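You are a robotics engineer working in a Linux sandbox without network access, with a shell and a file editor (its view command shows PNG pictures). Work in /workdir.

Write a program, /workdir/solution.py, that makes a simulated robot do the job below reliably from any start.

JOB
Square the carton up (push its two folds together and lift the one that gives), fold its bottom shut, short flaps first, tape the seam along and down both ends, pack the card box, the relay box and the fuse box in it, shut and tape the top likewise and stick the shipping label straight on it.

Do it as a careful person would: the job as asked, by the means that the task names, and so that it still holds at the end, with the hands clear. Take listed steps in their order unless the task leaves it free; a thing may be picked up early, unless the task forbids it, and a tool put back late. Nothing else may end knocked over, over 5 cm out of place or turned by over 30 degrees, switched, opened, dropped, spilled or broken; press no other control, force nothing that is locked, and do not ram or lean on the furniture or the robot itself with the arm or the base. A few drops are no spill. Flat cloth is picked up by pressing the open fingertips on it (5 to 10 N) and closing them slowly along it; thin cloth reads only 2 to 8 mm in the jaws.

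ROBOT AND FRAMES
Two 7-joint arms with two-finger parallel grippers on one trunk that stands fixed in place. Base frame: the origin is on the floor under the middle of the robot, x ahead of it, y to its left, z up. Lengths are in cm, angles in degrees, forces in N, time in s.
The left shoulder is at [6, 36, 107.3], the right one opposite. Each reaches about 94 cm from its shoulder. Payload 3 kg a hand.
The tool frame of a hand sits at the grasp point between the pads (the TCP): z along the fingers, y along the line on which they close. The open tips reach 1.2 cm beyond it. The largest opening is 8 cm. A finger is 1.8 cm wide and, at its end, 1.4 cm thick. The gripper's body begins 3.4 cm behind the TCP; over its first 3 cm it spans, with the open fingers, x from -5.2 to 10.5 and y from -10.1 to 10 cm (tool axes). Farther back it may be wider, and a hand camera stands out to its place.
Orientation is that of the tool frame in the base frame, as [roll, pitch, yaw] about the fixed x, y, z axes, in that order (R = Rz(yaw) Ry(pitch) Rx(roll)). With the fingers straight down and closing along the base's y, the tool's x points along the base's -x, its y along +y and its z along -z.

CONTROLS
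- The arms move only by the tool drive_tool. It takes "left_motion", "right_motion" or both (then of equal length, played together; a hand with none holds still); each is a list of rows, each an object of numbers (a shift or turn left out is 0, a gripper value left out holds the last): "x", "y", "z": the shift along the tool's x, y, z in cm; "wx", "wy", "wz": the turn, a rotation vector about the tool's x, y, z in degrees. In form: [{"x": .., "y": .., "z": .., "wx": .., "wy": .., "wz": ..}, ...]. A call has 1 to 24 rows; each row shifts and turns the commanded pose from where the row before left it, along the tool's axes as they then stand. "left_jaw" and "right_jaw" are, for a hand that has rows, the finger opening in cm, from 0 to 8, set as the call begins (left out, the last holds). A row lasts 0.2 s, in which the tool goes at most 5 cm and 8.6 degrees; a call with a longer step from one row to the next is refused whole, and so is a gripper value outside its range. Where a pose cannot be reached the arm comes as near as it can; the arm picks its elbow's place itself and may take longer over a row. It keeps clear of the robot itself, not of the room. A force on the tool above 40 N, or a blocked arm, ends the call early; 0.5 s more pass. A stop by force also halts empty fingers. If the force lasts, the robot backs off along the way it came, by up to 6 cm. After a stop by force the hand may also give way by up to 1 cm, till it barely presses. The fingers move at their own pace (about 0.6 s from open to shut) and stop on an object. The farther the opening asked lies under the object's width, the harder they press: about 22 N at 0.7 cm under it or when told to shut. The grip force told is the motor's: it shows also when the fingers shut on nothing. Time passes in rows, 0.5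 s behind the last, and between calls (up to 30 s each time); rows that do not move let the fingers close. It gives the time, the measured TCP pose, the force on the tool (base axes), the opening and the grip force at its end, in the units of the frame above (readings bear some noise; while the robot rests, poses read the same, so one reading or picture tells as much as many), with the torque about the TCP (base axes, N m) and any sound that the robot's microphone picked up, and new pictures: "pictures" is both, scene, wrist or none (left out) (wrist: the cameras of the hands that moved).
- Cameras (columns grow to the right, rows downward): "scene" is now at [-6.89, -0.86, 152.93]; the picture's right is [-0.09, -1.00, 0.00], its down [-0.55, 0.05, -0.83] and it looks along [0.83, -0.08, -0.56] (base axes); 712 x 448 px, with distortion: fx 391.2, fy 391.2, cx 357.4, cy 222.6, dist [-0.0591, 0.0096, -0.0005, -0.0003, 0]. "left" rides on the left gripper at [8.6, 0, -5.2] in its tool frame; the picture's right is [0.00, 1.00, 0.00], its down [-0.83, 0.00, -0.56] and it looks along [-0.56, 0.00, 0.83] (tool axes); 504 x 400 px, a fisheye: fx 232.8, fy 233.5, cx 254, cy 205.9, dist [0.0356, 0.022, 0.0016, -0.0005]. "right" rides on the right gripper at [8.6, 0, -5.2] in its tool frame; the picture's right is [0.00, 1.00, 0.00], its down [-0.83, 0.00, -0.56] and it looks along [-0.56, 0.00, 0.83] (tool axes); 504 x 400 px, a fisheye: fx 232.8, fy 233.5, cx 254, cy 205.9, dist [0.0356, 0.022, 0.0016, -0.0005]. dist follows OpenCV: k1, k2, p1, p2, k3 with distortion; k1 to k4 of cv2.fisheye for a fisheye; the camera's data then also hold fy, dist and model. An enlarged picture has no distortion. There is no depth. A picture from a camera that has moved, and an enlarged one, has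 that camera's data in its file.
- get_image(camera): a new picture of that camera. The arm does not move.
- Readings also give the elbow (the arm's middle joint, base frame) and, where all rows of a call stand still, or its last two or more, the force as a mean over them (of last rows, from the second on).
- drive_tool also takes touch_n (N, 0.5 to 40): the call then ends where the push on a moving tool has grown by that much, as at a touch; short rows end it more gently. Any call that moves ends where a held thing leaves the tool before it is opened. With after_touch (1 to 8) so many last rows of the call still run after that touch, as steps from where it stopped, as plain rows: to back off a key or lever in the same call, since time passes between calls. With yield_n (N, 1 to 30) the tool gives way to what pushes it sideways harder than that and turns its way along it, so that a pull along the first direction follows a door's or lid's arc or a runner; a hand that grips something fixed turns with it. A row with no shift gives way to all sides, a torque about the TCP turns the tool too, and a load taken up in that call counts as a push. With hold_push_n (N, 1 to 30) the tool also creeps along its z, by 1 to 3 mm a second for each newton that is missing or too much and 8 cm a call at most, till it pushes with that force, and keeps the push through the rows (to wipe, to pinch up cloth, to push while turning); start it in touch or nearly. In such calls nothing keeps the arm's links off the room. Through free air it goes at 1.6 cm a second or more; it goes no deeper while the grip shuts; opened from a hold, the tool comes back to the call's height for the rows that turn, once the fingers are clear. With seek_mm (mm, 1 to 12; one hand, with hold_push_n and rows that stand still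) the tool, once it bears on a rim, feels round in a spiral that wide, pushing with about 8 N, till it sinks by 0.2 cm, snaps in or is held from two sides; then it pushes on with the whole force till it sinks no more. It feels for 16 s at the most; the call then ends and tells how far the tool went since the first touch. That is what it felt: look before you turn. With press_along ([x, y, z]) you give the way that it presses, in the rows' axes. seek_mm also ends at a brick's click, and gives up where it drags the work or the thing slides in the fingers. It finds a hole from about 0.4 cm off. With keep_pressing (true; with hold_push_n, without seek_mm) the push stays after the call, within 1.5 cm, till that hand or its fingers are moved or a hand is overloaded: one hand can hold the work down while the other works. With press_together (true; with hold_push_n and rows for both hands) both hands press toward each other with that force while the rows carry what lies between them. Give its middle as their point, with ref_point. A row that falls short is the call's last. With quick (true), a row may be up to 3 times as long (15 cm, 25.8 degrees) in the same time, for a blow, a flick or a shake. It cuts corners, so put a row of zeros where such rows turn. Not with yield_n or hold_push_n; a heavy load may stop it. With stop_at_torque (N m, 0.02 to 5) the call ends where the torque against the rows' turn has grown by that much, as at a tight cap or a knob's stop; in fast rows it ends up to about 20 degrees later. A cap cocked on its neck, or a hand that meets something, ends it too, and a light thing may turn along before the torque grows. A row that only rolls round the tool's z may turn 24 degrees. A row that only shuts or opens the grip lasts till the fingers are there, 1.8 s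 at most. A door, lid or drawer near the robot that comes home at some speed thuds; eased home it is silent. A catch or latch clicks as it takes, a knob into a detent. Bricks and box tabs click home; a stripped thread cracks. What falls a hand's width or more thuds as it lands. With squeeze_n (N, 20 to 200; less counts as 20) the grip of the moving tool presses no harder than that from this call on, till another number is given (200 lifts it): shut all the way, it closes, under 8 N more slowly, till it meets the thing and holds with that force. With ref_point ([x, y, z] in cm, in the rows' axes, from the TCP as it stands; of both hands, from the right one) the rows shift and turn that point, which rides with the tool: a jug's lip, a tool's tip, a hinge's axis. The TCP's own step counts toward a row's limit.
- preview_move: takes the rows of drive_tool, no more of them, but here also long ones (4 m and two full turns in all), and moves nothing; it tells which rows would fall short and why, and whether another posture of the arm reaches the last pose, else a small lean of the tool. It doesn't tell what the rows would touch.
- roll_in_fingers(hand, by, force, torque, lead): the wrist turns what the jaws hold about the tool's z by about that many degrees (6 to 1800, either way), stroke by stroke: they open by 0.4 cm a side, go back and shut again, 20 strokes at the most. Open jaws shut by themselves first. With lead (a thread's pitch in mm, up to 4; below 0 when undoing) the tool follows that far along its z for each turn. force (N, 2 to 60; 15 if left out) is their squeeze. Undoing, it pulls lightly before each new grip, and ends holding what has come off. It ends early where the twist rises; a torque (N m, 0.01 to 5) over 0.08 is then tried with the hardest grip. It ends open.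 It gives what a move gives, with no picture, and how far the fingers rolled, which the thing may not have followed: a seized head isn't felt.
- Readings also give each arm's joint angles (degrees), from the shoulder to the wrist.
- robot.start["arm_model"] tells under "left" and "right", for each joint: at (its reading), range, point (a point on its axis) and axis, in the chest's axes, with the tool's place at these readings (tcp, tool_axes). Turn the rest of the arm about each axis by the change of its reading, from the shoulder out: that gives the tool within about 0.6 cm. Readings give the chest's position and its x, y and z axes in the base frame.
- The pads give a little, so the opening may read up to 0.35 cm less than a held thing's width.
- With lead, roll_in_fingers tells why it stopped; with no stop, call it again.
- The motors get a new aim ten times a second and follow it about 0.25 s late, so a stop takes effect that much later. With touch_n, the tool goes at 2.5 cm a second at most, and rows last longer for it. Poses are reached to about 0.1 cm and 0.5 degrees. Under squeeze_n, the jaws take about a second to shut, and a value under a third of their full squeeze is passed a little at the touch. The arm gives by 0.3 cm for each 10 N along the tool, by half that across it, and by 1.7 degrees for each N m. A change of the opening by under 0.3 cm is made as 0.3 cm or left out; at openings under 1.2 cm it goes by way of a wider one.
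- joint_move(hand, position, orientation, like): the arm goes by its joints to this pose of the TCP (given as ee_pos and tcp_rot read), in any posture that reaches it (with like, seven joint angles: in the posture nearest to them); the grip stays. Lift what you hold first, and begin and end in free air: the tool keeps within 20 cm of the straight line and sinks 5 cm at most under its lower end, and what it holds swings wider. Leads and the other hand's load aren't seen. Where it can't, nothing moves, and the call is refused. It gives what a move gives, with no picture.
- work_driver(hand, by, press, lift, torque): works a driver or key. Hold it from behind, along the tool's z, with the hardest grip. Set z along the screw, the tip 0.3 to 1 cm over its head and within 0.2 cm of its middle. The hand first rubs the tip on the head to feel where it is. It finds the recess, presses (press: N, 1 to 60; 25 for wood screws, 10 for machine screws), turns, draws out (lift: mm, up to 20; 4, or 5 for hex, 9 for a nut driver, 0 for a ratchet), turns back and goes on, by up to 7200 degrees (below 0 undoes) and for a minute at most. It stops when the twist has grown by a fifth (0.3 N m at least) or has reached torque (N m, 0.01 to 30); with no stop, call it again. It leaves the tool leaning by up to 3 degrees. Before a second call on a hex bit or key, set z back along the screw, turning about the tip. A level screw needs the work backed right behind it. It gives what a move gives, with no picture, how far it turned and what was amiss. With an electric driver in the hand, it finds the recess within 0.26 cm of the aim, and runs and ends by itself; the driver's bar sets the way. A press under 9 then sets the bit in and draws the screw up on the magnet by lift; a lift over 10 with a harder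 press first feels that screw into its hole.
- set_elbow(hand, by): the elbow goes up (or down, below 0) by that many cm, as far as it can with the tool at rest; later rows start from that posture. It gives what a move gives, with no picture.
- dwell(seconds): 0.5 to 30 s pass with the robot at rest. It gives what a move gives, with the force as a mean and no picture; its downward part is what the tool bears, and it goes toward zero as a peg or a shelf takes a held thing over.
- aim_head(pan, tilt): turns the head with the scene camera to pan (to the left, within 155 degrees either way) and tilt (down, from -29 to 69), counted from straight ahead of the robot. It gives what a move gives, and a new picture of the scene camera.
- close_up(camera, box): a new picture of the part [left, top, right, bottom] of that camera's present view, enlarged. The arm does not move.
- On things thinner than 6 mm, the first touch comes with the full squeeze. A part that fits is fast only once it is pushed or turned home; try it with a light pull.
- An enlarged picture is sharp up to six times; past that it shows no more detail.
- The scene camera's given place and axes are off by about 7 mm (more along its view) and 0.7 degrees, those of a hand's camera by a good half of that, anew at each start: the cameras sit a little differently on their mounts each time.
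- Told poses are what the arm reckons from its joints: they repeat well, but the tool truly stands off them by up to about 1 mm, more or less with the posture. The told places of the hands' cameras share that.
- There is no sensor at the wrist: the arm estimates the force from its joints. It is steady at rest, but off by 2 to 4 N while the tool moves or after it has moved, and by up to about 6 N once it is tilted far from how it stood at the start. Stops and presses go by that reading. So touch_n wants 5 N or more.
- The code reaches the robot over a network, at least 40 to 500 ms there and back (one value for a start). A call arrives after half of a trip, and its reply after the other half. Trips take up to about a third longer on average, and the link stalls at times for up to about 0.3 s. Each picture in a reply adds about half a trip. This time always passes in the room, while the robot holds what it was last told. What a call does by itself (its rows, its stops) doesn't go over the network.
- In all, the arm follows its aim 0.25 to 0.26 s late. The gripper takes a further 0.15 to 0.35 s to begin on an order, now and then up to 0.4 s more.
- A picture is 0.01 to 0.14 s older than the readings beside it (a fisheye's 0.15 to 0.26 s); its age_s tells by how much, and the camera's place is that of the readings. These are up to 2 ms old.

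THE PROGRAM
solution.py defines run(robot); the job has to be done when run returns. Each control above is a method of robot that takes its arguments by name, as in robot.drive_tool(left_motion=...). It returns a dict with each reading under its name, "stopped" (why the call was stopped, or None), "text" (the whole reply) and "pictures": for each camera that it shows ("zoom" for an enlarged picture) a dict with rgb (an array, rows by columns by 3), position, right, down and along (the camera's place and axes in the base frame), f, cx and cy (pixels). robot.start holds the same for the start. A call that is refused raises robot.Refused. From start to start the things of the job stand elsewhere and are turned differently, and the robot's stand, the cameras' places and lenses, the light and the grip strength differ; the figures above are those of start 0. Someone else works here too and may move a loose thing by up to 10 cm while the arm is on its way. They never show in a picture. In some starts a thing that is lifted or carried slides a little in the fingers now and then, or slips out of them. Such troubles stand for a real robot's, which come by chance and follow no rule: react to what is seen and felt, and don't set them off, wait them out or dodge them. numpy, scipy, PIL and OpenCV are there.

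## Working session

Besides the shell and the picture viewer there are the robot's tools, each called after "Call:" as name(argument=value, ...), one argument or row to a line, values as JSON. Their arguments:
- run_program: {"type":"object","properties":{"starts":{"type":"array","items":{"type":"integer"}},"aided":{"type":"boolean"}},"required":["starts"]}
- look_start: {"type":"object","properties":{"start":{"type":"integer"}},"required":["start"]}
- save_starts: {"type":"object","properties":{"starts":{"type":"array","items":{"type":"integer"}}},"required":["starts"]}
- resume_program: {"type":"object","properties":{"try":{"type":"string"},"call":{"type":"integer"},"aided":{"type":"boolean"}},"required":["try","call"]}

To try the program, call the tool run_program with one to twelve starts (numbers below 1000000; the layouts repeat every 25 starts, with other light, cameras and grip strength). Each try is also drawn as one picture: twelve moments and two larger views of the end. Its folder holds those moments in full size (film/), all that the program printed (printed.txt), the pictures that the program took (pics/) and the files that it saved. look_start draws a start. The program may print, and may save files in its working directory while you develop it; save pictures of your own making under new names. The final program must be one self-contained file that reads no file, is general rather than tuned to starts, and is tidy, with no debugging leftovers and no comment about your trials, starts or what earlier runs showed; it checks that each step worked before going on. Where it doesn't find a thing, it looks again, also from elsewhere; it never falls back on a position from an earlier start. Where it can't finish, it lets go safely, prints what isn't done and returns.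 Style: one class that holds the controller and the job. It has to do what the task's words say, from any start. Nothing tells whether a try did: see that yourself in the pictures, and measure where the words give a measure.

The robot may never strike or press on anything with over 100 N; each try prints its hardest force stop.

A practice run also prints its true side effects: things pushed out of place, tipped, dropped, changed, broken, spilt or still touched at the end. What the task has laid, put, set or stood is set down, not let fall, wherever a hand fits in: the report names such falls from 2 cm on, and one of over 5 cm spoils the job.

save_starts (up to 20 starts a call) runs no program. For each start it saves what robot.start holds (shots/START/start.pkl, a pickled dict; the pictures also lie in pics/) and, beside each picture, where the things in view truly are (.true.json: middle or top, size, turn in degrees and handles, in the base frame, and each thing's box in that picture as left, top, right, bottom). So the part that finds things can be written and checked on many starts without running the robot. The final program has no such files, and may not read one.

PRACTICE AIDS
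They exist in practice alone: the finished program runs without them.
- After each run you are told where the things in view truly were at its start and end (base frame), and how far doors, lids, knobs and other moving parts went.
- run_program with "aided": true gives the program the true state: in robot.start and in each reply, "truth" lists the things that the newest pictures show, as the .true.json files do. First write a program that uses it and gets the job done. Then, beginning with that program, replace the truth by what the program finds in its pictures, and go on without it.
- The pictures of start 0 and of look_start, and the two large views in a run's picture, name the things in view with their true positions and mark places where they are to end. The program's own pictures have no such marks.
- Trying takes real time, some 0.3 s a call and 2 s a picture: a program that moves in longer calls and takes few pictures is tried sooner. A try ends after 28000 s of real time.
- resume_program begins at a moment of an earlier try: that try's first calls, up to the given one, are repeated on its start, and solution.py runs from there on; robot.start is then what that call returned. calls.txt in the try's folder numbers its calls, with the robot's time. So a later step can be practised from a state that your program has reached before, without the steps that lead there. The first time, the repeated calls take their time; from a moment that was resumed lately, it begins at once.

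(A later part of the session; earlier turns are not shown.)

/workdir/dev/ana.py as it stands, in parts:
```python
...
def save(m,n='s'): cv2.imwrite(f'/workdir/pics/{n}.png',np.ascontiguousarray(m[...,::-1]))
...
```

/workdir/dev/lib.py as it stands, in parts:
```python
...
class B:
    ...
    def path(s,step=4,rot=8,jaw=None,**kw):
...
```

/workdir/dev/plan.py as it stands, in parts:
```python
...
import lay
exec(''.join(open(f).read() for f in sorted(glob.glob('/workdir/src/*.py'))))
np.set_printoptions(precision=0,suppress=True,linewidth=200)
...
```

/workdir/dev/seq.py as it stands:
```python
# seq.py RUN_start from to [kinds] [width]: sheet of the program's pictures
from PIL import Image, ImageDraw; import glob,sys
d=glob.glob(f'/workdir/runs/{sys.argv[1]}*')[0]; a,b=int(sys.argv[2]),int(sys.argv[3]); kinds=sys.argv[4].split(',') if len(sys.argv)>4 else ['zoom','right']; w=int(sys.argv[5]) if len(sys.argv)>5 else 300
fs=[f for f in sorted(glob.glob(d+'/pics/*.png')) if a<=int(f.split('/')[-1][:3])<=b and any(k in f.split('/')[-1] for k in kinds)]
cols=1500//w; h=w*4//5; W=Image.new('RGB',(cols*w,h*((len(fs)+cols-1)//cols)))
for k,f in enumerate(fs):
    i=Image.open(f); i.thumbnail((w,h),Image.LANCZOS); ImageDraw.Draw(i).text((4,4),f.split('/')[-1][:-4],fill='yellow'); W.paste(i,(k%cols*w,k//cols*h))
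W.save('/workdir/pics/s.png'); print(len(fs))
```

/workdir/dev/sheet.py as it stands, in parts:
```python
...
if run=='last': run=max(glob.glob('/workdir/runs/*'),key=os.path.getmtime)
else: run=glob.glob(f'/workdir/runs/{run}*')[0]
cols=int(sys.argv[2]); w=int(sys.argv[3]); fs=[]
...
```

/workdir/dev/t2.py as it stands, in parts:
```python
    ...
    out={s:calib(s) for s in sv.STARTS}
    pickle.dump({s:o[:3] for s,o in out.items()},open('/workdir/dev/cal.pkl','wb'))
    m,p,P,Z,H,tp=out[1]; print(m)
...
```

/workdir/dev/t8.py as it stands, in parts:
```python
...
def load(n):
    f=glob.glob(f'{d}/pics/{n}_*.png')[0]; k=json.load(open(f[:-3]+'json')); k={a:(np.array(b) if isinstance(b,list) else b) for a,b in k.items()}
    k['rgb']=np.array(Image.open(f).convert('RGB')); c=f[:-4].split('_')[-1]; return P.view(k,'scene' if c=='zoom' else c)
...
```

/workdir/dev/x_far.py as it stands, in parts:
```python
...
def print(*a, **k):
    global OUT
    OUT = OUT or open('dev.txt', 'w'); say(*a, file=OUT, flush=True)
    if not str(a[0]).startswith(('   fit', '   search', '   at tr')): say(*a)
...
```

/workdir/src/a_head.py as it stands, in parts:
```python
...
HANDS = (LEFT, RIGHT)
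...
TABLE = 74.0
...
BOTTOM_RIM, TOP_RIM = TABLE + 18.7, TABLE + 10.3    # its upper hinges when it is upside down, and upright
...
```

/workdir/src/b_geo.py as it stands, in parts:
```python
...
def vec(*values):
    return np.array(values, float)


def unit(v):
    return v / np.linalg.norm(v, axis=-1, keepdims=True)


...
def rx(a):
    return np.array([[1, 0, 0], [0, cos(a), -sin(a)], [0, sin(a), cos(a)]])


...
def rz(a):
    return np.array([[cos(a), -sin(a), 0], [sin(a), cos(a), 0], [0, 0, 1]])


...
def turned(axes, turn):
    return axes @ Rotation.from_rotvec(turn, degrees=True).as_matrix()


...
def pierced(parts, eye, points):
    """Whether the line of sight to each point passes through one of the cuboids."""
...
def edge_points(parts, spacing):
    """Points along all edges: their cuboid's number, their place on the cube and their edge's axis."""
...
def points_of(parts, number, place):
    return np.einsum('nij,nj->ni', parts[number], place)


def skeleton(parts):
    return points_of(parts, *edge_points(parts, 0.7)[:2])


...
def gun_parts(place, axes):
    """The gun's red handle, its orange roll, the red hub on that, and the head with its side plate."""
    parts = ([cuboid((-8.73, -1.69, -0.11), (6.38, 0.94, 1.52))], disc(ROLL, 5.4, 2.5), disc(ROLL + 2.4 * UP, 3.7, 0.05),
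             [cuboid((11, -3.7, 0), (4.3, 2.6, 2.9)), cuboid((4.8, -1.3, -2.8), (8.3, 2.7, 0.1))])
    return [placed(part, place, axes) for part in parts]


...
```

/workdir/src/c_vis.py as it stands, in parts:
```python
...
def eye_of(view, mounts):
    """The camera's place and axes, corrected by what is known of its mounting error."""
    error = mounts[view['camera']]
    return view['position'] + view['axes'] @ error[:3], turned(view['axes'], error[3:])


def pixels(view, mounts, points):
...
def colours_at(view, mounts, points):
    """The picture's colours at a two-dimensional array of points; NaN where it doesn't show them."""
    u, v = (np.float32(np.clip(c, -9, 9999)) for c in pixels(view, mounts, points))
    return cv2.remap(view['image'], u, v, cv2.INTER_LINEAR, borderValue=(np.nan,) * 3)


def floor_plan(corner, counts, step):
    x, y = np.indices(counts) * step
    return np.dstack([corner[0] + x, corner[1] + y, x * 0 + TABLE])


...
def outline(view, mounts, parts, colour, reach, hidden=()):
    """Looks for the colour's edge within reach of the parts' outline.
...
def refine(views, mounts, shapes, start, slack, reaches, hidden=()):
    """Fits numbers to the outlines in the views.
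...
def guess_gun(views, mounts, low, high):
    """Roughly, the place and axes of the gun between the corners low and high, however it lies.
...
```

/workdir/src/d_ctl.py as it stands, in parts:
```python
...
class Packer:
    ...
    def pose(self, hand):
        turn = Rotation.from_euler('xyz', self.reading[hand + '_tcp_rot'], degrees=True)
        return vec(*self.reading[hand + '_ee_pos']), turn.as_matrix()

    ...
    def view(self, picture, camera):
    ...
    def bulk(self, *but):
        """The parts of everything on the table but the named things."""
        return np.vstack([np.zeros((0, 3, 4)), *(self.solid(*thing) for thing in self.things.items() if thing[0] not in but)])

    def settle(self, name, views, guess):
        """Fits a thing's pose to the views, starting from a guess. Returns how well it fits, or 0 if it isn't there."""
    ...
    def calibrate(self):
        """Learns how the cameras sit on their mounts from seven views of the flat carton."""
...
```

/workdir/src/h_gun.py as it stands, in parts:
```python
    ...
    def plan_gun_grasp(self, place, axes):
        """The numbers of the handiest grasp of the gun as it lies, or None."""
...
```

View /workdir/pics/s1.png

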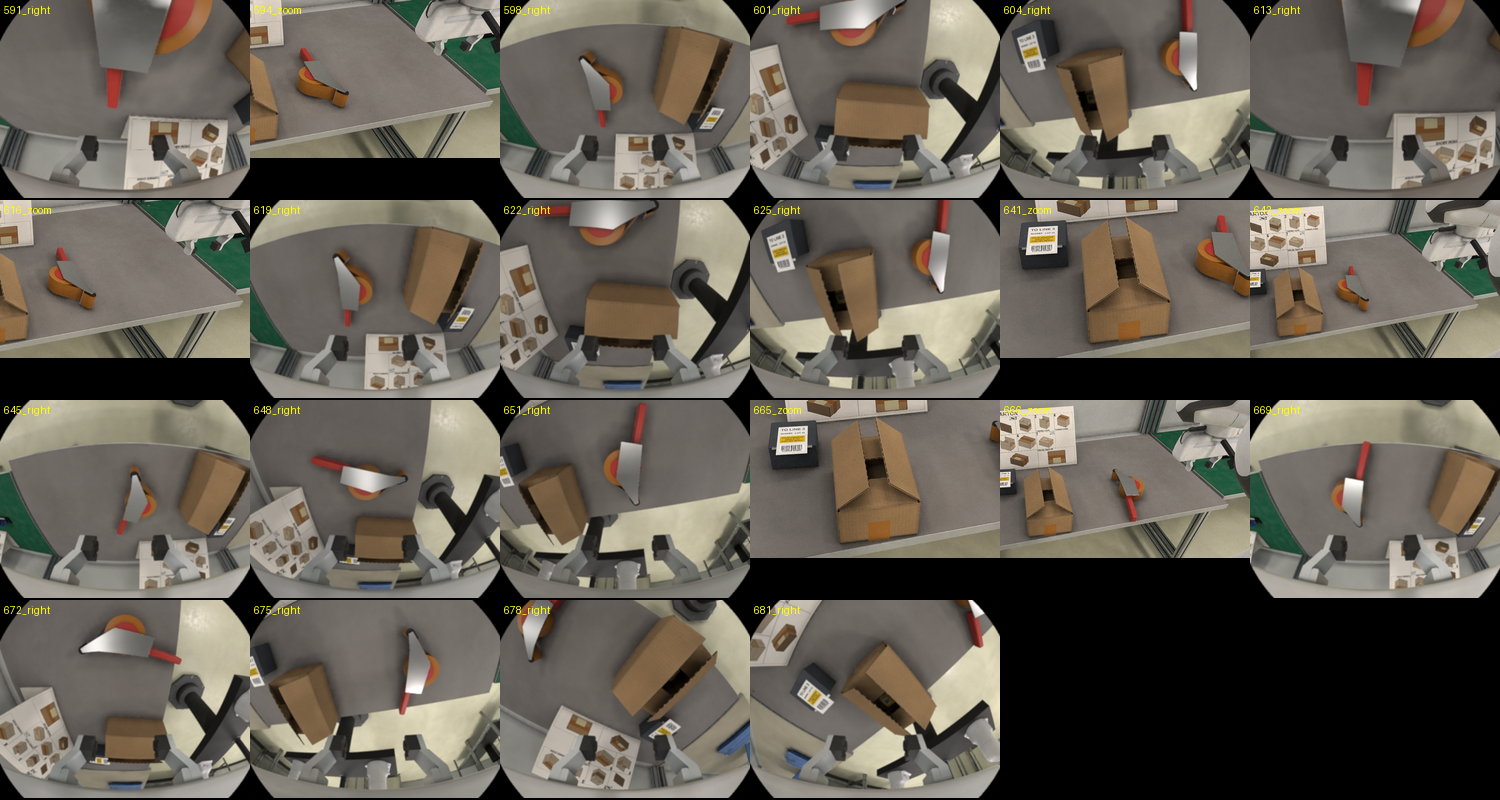

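View /workdir/runs/112_start87/film.png

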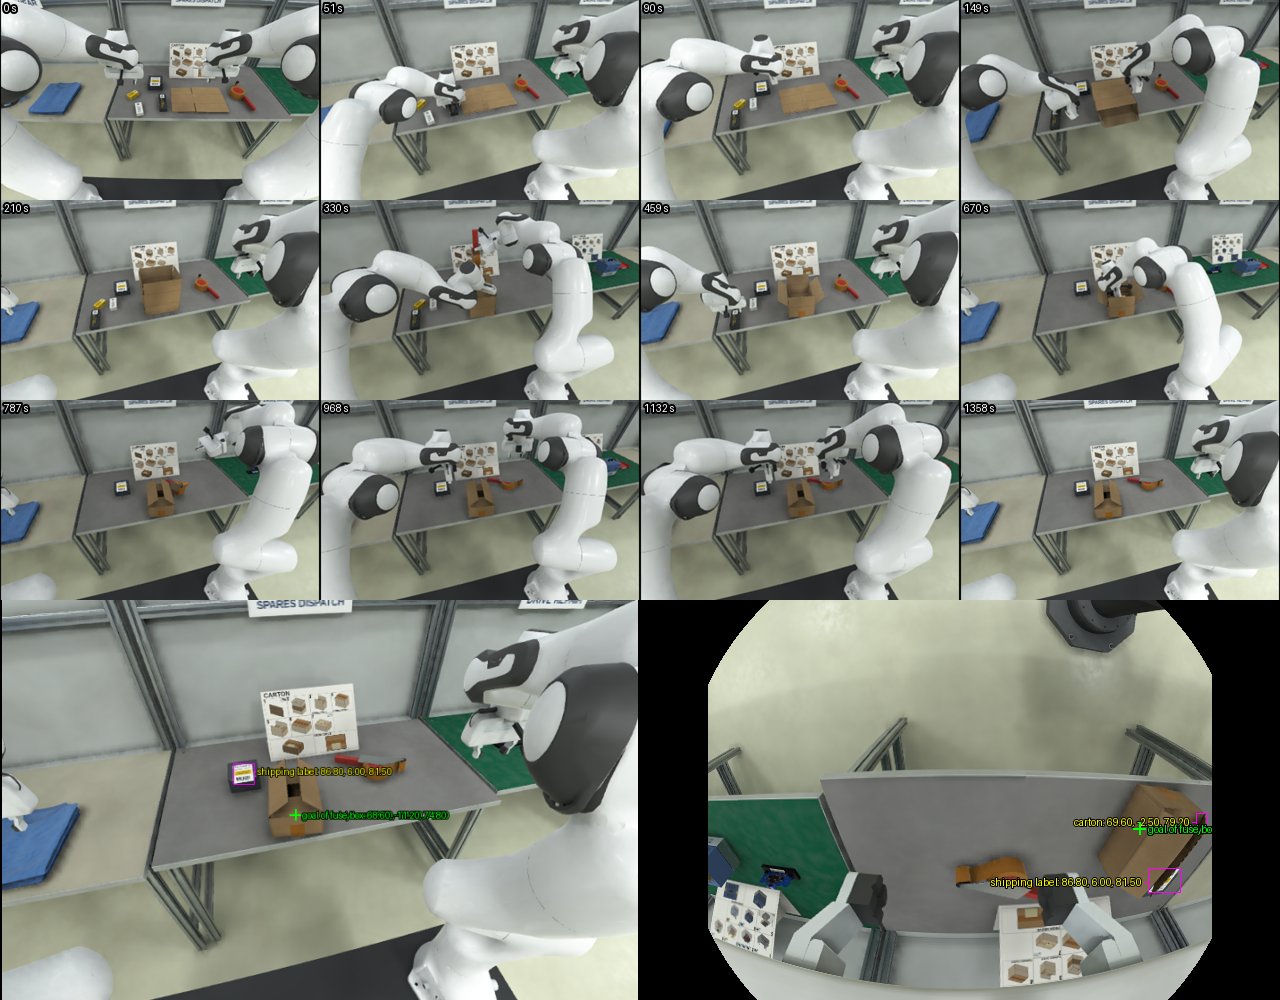

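```bash
cd /workdir && python3 dev/seq.py 112_start87 486 606 zoom,right 250
```

```text
30
```

View /workdir/pics/s.png

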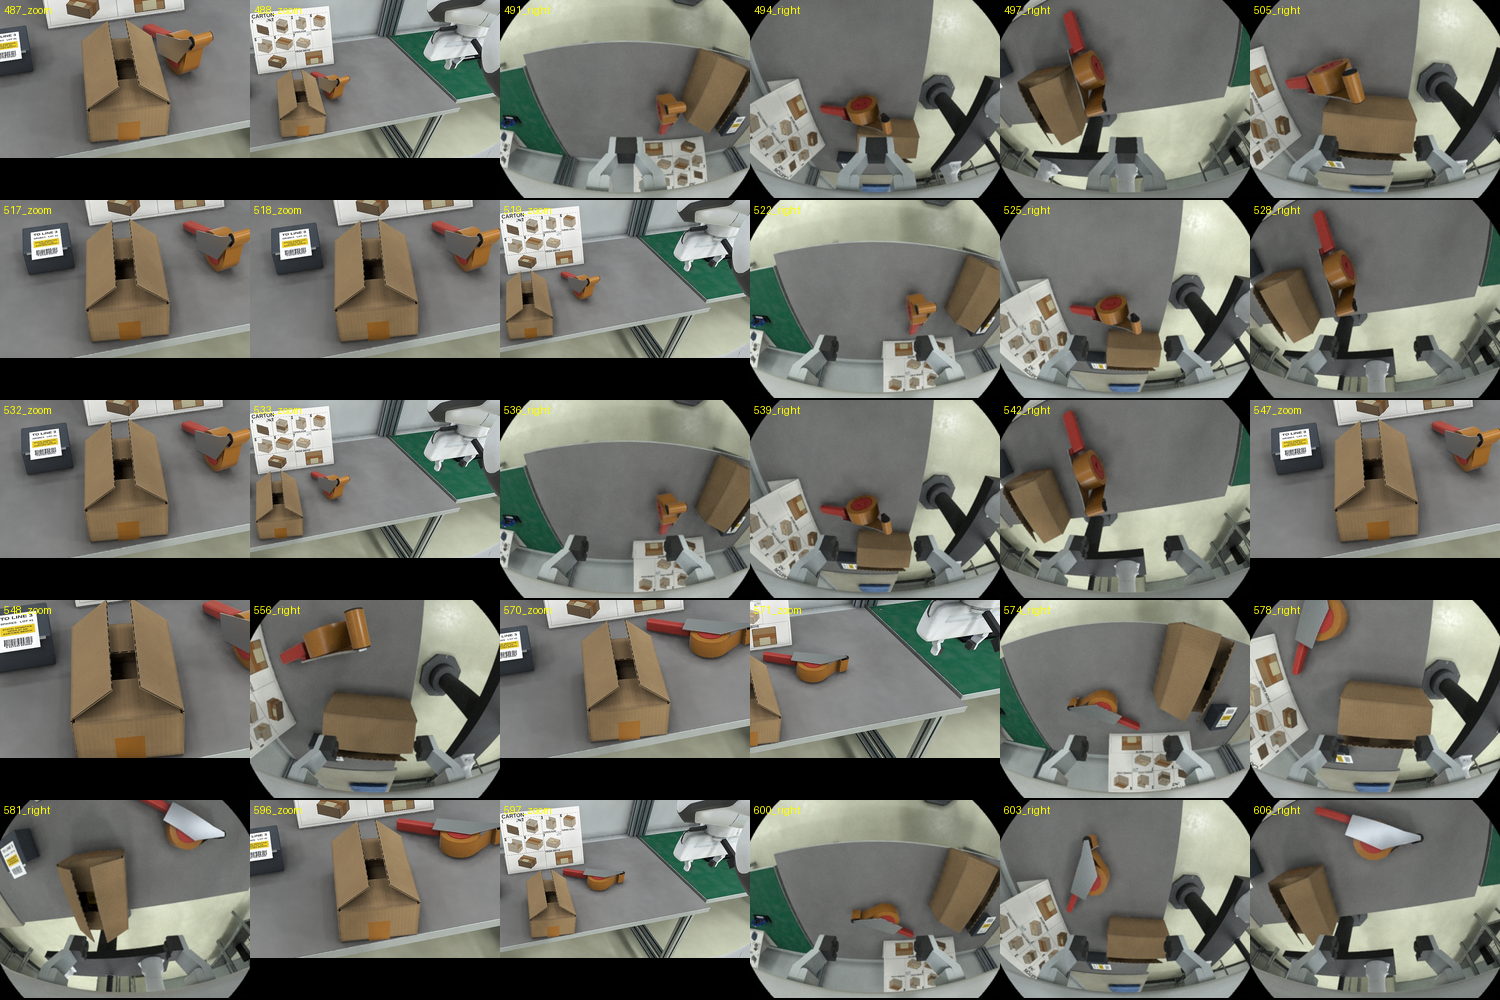

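```bash
cd /workdir; cat runs/112_start83/pics/490_right.json; cat runs/112_start83/pics/487_zoom.json; ls runs/112_start83/pics | head -24 | tr '\n' ' '; cat dev/x_drop.py; nproc
```

```text
{"position": [51.32, -52.09, 111.36], "right": [0.0003, 1.0, 0.0023], "down": [0.8278, -0.0015, 0.5611], "along": [0.5611, 0.0017, -0.8278], "f": 232.8, "cx": 254.0, "cy": 205.9, "fy": 233.5, "dist": [0.0356, 0.022, 0.0016, -0.0005], "model": "fisheye", "age_s": 0.222}{"position": [-7.7, -2.17, 151.58], "right": [-0.2417, -0.9704, 0.0], "down": [-0.6501, 0.1619, -0.7424], "along": [0.7204, -0.1794, -0.67], "f": 708.5, "cx": 133.9, "cy": 283.3, "age_s": 0.045}000_left.json 000_left.png 000_right.json 000_right.png 000_scene.json 000_scene.png 005_scene.json 005_scene.png 008_right.json 008_right.png 012_right.json 012_right.png 016_right.json 016_right.png 021_left.json 021_left.png 025_left.json 025_left.png 029_left.json 029_left.png 031_zoom.json 031_zoom.png 032_zoom.json 032_zoom.png def gun_truth(self, tag):
    self.T.clear(); self.call('get_image', camera='scene'); t = self.T.get('red tape gun', {})
    print(tag, t.get('centre'), 'yaw', t.get('yaw'), 'tilt', t.get('tilt'), 'carton', self.things['carton'].round(1))
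_spot = Packer.spot_gun
def spot(self):
    p, A = _spot(self); print('  spot', p.round(1), Rotation.from_matrix(A).as_euler('xyz', degrees=True).round(0), 'option', self.plan_gun_grasp(p, A)); return p, A
Packer.spot_gun = spot
def drop(self, share, second=False):
    """drop the gun at a share of the outbound path"""
    top = self.rim + 0.2; carton = self.things['carton']
    self.find('gun'); self.grip_gun(on_handle())
    a = raised(self.aim[RIGHT], 14); b = within(moved(carton, 0, -18), taping(-3, top + 11, 0)); c = within(carton, taping(4, top + 11, 0))
    way = [a, between(a, b, min(share, 1))] + ([between(b, c, share - 1)] if share > 1 else [])
    try:
        self.move({RIGHT: way}, step=3); self.grip(RIGHT, 8); self.call('dwell', seconds=1.5)
    except RuntimeError as e: print(e)
    self.let_go(); gun_truth(self, 'dropped at %.2f:' % share)
    t0 = self.reading['clock']
    ok = self.attempt(self.retrieve) or self.attempt(self.retrieve)
    gun_truth(self, 'retrieved %s in %.0f s' % (ok, self.reading['clock'] - t0))
    if (abs(self.things['carton'] - self.bench) > (1, 2.5, 4.5)).any():
        self.slide_carton(self.bench); print('carton back', self.things['carton'])
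    return ok
def lay(self, pose_axes, xy, z):
    """set the gun down in a chosen attitude by letting it fall a little"""
    self.find('gun'); self.grip_gun(on_handle()); self.lift(RIGHT, 14)
    self.move({RIGHT: [handle_grasp(vec(*xy, z), pose_axes, -4, 19, 0, 0)]}, step=2, turn=5); self.grip(RIGHT, 8); self.call('dwell', seconds=1.5)
    self.lift(RIGHT, 12); self.park(); gun_truth(self, 'laid:')
    t0 = self.reading['clock']
    ok = self.attempt(self.retrieve) or self.attempt(self.retrieve)
    gun_truth(self, 'retrieved %s in %.0f s' % (ok, self.reading['clock'] - t0)); return ok
WATCH = False
def print(*a, **k):
    global OUT
    OUT = OUT or open('dev.txt', 'w'); say(*a, file=OUT, flush=True)
    if not str(a[0]).startswith(('   fit', '   search', '   at trouble')) or str(a[1:2]) == "('spot_gun',)": say(*a)
def upturn(self, place, axes, option):
    def on_rack(gun, up):
        z = TABLE - skeleton(np.vstack(gun_parts(0 * UP, gun)))[:, 2].min()
        return handle_grasp(vec(*place[:2], z + up), gun, *option)
    grasp = self.grasp_gun(place, axes, option)
    turns = [axes, rx(-20 * sin(option[3])) @ axes, rx(-42 * sin(option[3])) @ axes]
    self.move({RIGHT: [raised(grasp, 1.5)] + [on_rack(turn, 1.5) for turn in turns]}, step=1.5, turn=5)
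    self.move({RIGHT: [on_rack(turns[-1], 0)]}, step=0.7, touch=10); self.leave_gun(); self.park(); gun_truth(self, 'upturned'); print('call', self.calls)
def recover(self):
    self.load = 'gun'; t0 = self.reading['clock']
    ok = self.attempt(self.retrieve) or self.attempt(self.retrieve)
    gun_truth(self, 'retrieved %s in %.0f s' % (ok, self.reading['clock'] - t0)); return ok
2
```

```bash
cd /workdir && cat > dev/off.py <<'E'
# offline replay of vision on a try's pictures
import glob, json, pickle, os, sys
from PIL import Image
exec(''.join(open(f).read() for f in sorted(glob.glob('/workdir/src/*.py'))))
np.set_printoptions(precision=2, suppress=True, linewidth=200)
def pic(f):
    c = json.load(open(f[:-3] + 'json')); return dict({k: np.array(v) if isinstance(v, list) else v for k, v in c.items()}, rgb=np.array(Image.open(f).convert('RGB')))
class Off(Packer):
    def __init__(self, run):
        self.d = glob.glob(f'/workdir/runs/{run}*')[0]
        class R: start = {h + k: v for h in HANDS for k, v in (('_tcp_rot', (180, 0, 0)), ('_ee_pos', (40, 0, 110)))}
        super().__init__(R); self.files = sorted(glob.glob(self.d + '/pics/*.png')); self.queue = [f for f in self.files if '/000_' not in f]
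        if os.path.exists(self.d + '/cal.pkl'): self.__dict__.update(pickle.load(open(self.d + '/cal.pkl', 'rb')))
        else:
            self.calibrate()
            profile = np.nanmedian(colours_at(self.head, self.mounts, floor_plan((49, -12), (140, 350), 0.1))[..., 1], 1)
            self.front = 49 + 0.1 * np.argmax(profile[:-6] - profile[6:])
            pickle.dump({k: self.__dict__[k] for k in ('mounts', 'grey', 'front')}, open(self.d + '/cal.pkl', 'wb'))
        self.things = {}
    def park(self, *a): pass
    def visit(self, *a): pass
    def call(self, control, **a): return {'pictures': {'scene': pic(self.queue.pop(0))}}
    def look(self, hand): return self.view(pic(self.queue.pop(0)), hand)
    def zoom(self, p): return self.view(pic(self.queue.pop(0)), 'scene')
    def get(self, n):
        f = [f for f in self.files if f.split('/')[-1].startswith('%03d_' % n)][0]; k = f.split('_')[-1][:-4]
        return self.view(pic(f), 'scene' if k == 'zoom' else k)
def draw(v, mounts, partsets, found=(), crop=None, size=500):
    pts = np.vstack([skeleton(p) for p in partsets]); u, w = pixels(v, mounts, pts if crop is None else crop)
    cu, cw, r = (u.min() + u.max()) / 2, (w.min() + w.max()) / 2, max(np.ptp(u), np.ptp(w)) * 0.6; s = size / 2 / r
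    im = cv2.warpAffine(v['rgb'], np.array([[s, 0, size / 2 - s * cu], [0, s, size / 2 - s * cw]]), (size, size), flags=cv2.INTER_CUBIC)
    eye = eye_of(v, mounts)[0]; P = []
    for parts in partsets:
        number, place, axis = edge_points(parts, 0.25); p = points_of(parts, number, place)
        nrm = unit(np.cross(parts[number, :, axis], p - eye)); A, B = (pierced(parts, eye, p + sd * 0.01 * nrm) for sd in (1, -1)); P.append(p[A != B])
    for Q, col in [(np.vstack(P), (0, 0, 255))] + [(f, (0, 255, 0)) for f in found]:
        for a, b in zip(*pixels(v, mounts, Q)): cv2.circle(im, (int(np.clip(size / 2 + s * (a - cu), -9, 9999)), int(np.clip(size / 2 + s * (b - cw), -9, 9999))), 1, col, -1)
    return im
def sheet(ims, cols=4, f='/workdir/pics/s.png'):
    ims = ims + [ims[0] * 0] * (-len(ims) % cols); Image.fromarray(np.vstack([np.hstack(ims[i:i + cols]) for i in range(0, len(ims), cols)])).save(f)
E
cat > dev/t14.py <<'E'
exec(open('/workdir/dev/off.py').read())
ims=[]
for run,cz,ns in (('112_start83',486,(487,490,493,496)),('112_start83',665,(666,669,672,675)),('112_start87',518,(519,522,525,528)),('112_start87',596,(597,600,603,606))):
    o=Off(run); o.rim=TOP_RIM; o.angles=vec(90,45,90,45,90)
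    for y in (-20,-11):
        if o.settle('carton',[o.get(cz)],vec(68,y,-6)): break
    views=[o.get(n) for n in ns]
    low, high = vec(o.front - 3, -88, TABLE), vec(100, -10, TABLE + 26)
    place, axes = guess_gun(views, o.mounts, low, high)
    def shapes(trial):
        return list(zip(gun_parts(place + trial[:3], turned(axes, trial[3:])), ('red', 'orange')))
    hidden = np.vstack([o.bulk('gun'), gun_parts(place, axes)[3][1:]])
    fit, share = refine(views, o.mounts, shapes, np.zeros(6), (1, 1, 1, 15, 8, 8), (2, 1.2, 0.6, 0.3), hidden)
    p,A=place + fit[:3], turned(axes, fit[3:])
    print(run,o.front,o.things,place,Rotation.from_matrix(axes).as_euler('xyz',degrees=True),fit,share,p,Rotation.from_matrix(A).as_euler('xyz',degrees=True),o.plan_gun_grasp(p,A))
    for v in views:
        found=[points_of(parts,*outline(v,o.mounts,parts,c,0.3,hidden)[:2]) for parts,c in shapes(fit)]
        g=gun_parts(p,A); ims.append(draw(v,o.mounts,[g[0],g[1],g[3][1:]],found,size=375))
sheet(ims)
E
time python3 dev/t14.py
```

```text
112_start83 54.8 {'carton': array([ 68.23, -19.82,  -5.97])} [ 78.38 -44.21  76.82] [ 158.65   -4.12 -147.24] [-0.71  0.02 -0.32 -0.77 -4.73  2.43] 0.527542372881356 [ 77.66 -44.19  76.5 ] [ 158.04   -0.62 -151.25] None
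112_start83 54.8 {'carton': array([ 68.22, -19.83,  -5.99])} [ 68.46 -59.33  77.05] [147.53  -4.86 -13.66] [  0.28  -0.39  -0.61 -15.96  -2.82  -1.1 ] 0.5535714285714286 [ 68.74 -59.72  76.44] [131.62  -2.01 -14.64] None
112_start87 54.8 {'carton': array([ 68.88, -11.36,  -6.68])} [ 80.5  -36.62  79.41] [ -92.06  -20.3  -165.9 ] [-0.19 -0.27 -0.47 -0.1   3.09 -0.97] 0.8132854578096947 [ 80.31 -36.89  78.94] [ -90.99  -21.35 -169.18] None
112_start87 54.8 {'carton': array([ 67.62, -19.99,  -6.56])} [ 85.8  -45.89  76.82] [ 162.4   -1.6 -120.2] [-0.14 -0.11 -0.2  14.87  0.93  3.27] 0.7557077625570776 [ 85.66 -46.01  76.61] [ 177.4    -3.09 -123.25] None
real	0m7.395s
user	0m10.873s
sys	0m0.392s
```

View /workdir/pics/s.png

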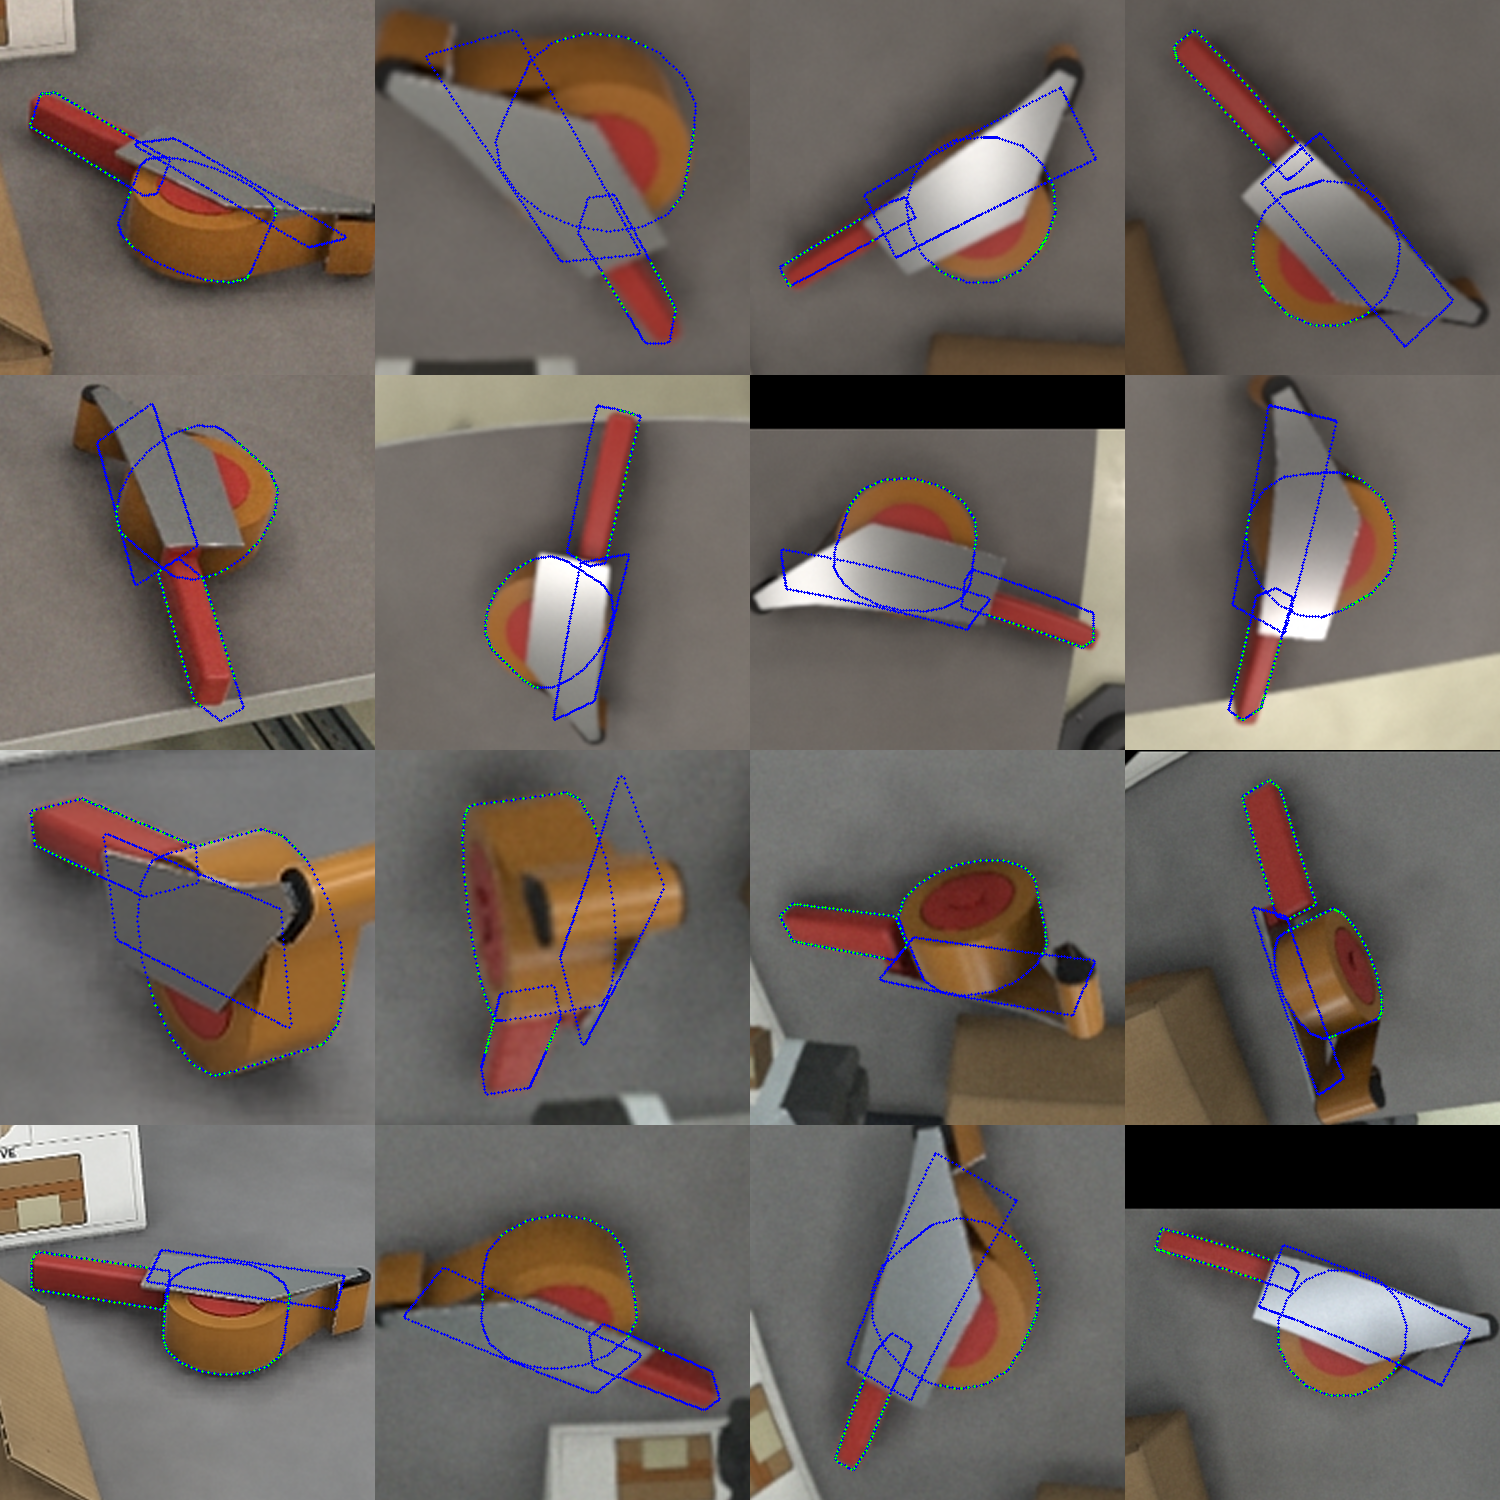

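```bash
cd /workdir && cat > dev/t15.py <<'E'
exec(open('/workdir/dev/off.py').read())
def ortho(o,v,p,A,z):
    U,V=np.meshgrid(np.arange(-17,18,0.05),np.arange(9,-9,-0.05)); P=p+np.dstack([U,V,U*0+z])@A.T
    im=np.uint8(np.clip(np.nan_to_num(colours_at(v,o.mounts,P))*110,0,255)).copy()
    for u in range(-16,18,2): cv2.line(im,(int((u+17)*20),0),(int((u+17)*20),360),(0,255,255) if u%10==0 else (60,90,90),1)
    for w in range(-8,9,2): cv2.line(im,(0,int((9-w)*20)),(700,int((9-w)*20)),(0,255,255) if w==0 else (60,90,90),1)
    return im
ims=[]
o=Off('112_start83'); p,A=vec(68.7,-59.7,76.7),rz(-15)@rx(180)
for n in (672,675): ims.append(ortho(o,o.get(n),p,A,-2.8))
o=Off('112_start87'); p,A=vec(85.66,-46.01,76.61),Rotation.from_euler('xyz',(177.4,-3.09,-123.25),degrees=True).as_matrix()
ims.append(ortho(o,o.get(606),p,A,-2.8))
p,A=vec(75.7,-60.6,76.9),rz(10)
ims.append(ortho(o,o.get(468),p,A,2.5))
sheet(ims,2)
E
python3 dev/t15.py; for s in 75 76 87; do echo $s; ls runs/112_start$s/pics | grep png | tr '\n' ' ' | sed 's/.png//g; s/_zoom/z/g; s/_right/r/g; s/_left/l/g' | cut -c1-900; echo; done
```

```text
75
000l 000r 000_scene 004_scene 007r 011r 015r 020l 024l 028l 030z 032z 033z 034z 035z 036z 041l 052l 058l 069l 078l 080r 101l 103r 109z 110z 118l 120r 139l 141r 164z 171l 173r 193z 200l 202r 211z 212z 217r 226z 232l 234r 243z 244z 245z 246z 247z 251r 259l 263z 270z 303z 304z 311l 313r 332z 339l 341r 348z 349z 354l 362l 368r 387l 395l 402r 417l 425l 432r 443z 444z 451r 453l 466z 467z 474r 476l 489z 490z 491z 492z 493z 498r 505l 513z 514z 517r 520r 524r 526z 527z 528z 532r 539l 543z 549z 577z 578z 581r 584r 587r 589z 590z 594l 599z 602z 605z 636z 637z 638z 642r 652z 

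76
000l 000r 000_scene 003_scene 006r 010r 013r 019l 023l 026l 029z 030z 031z 032z 033z 034z 039l 050l 056l 067l 076l 078r 097l 100r 124z 131l 133r 155z 162l 164r 174z 175z 179r 188z 195l 197r 206z 207z 208z 209z 215l 217r 230z 231z 235r 242l 247z 253z 285z 286z 293l 295r 314z 320l 323r 330z 331z 335l 344l 350r 369l 377l 384r 399l 407l 414r 422z 426r 438z 439z 446r 448l 461z 462z 468r 470l 484z 485z 486z 487z 488z 492r 500l 504z 510z 536z 537z 540r 543r 546r 548z 549z 554l 559z 562z 565z 596z 597z 598z 602r 611z 

87
000l 000r 000_scene 003_scene 006r 010r 013r 018l 022l 025l 028z 029z 030z 031z 032z 034z 039l 050l 056l 066l 075l 077r 097l 100r 123z 130l 132r 156z 162l 165r 174z 175z 180r 189z 195l 197r 206z 207z 208z 209z 210z 215r 222l 227z 233z 264z 265z 272l 274r 294z 301l 303r 310z 311z 316l 324l 331r 349l 358l 364r 379l 388l 394r 402z 406r 418z 419z 425r 427l 441z 442z 448r 450l 464z 465z 466z 467z 468z 472r 479l 487z 488z 491r 494r 497r 503l 505r 517z 518z 519z 522r 525r 528r 532z 533z 536r 539r 542r 547z 548z 554l 556r 570z 571z 574r 578r 581r 585l 588l 591l 596z 597z 600r 603r 606r 613l 615r 626z 627z 628z 631r 634r 637r 641z 642z 646r 649r 652r 656z 657z 663l 665r 679z 680z 684r 687r 690r 694l 697l 700l 705z 706z 709r 712r 715r 722l 724r 734z 735z 736z 739r 742r 745r 749z 750z 753r 756r 759r 764z 765z 771l 773r 787z 788z 791r 794r 797r 801l 805l 808l 813z 814z 817r 820r 823r 829l 831r 842z 
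```

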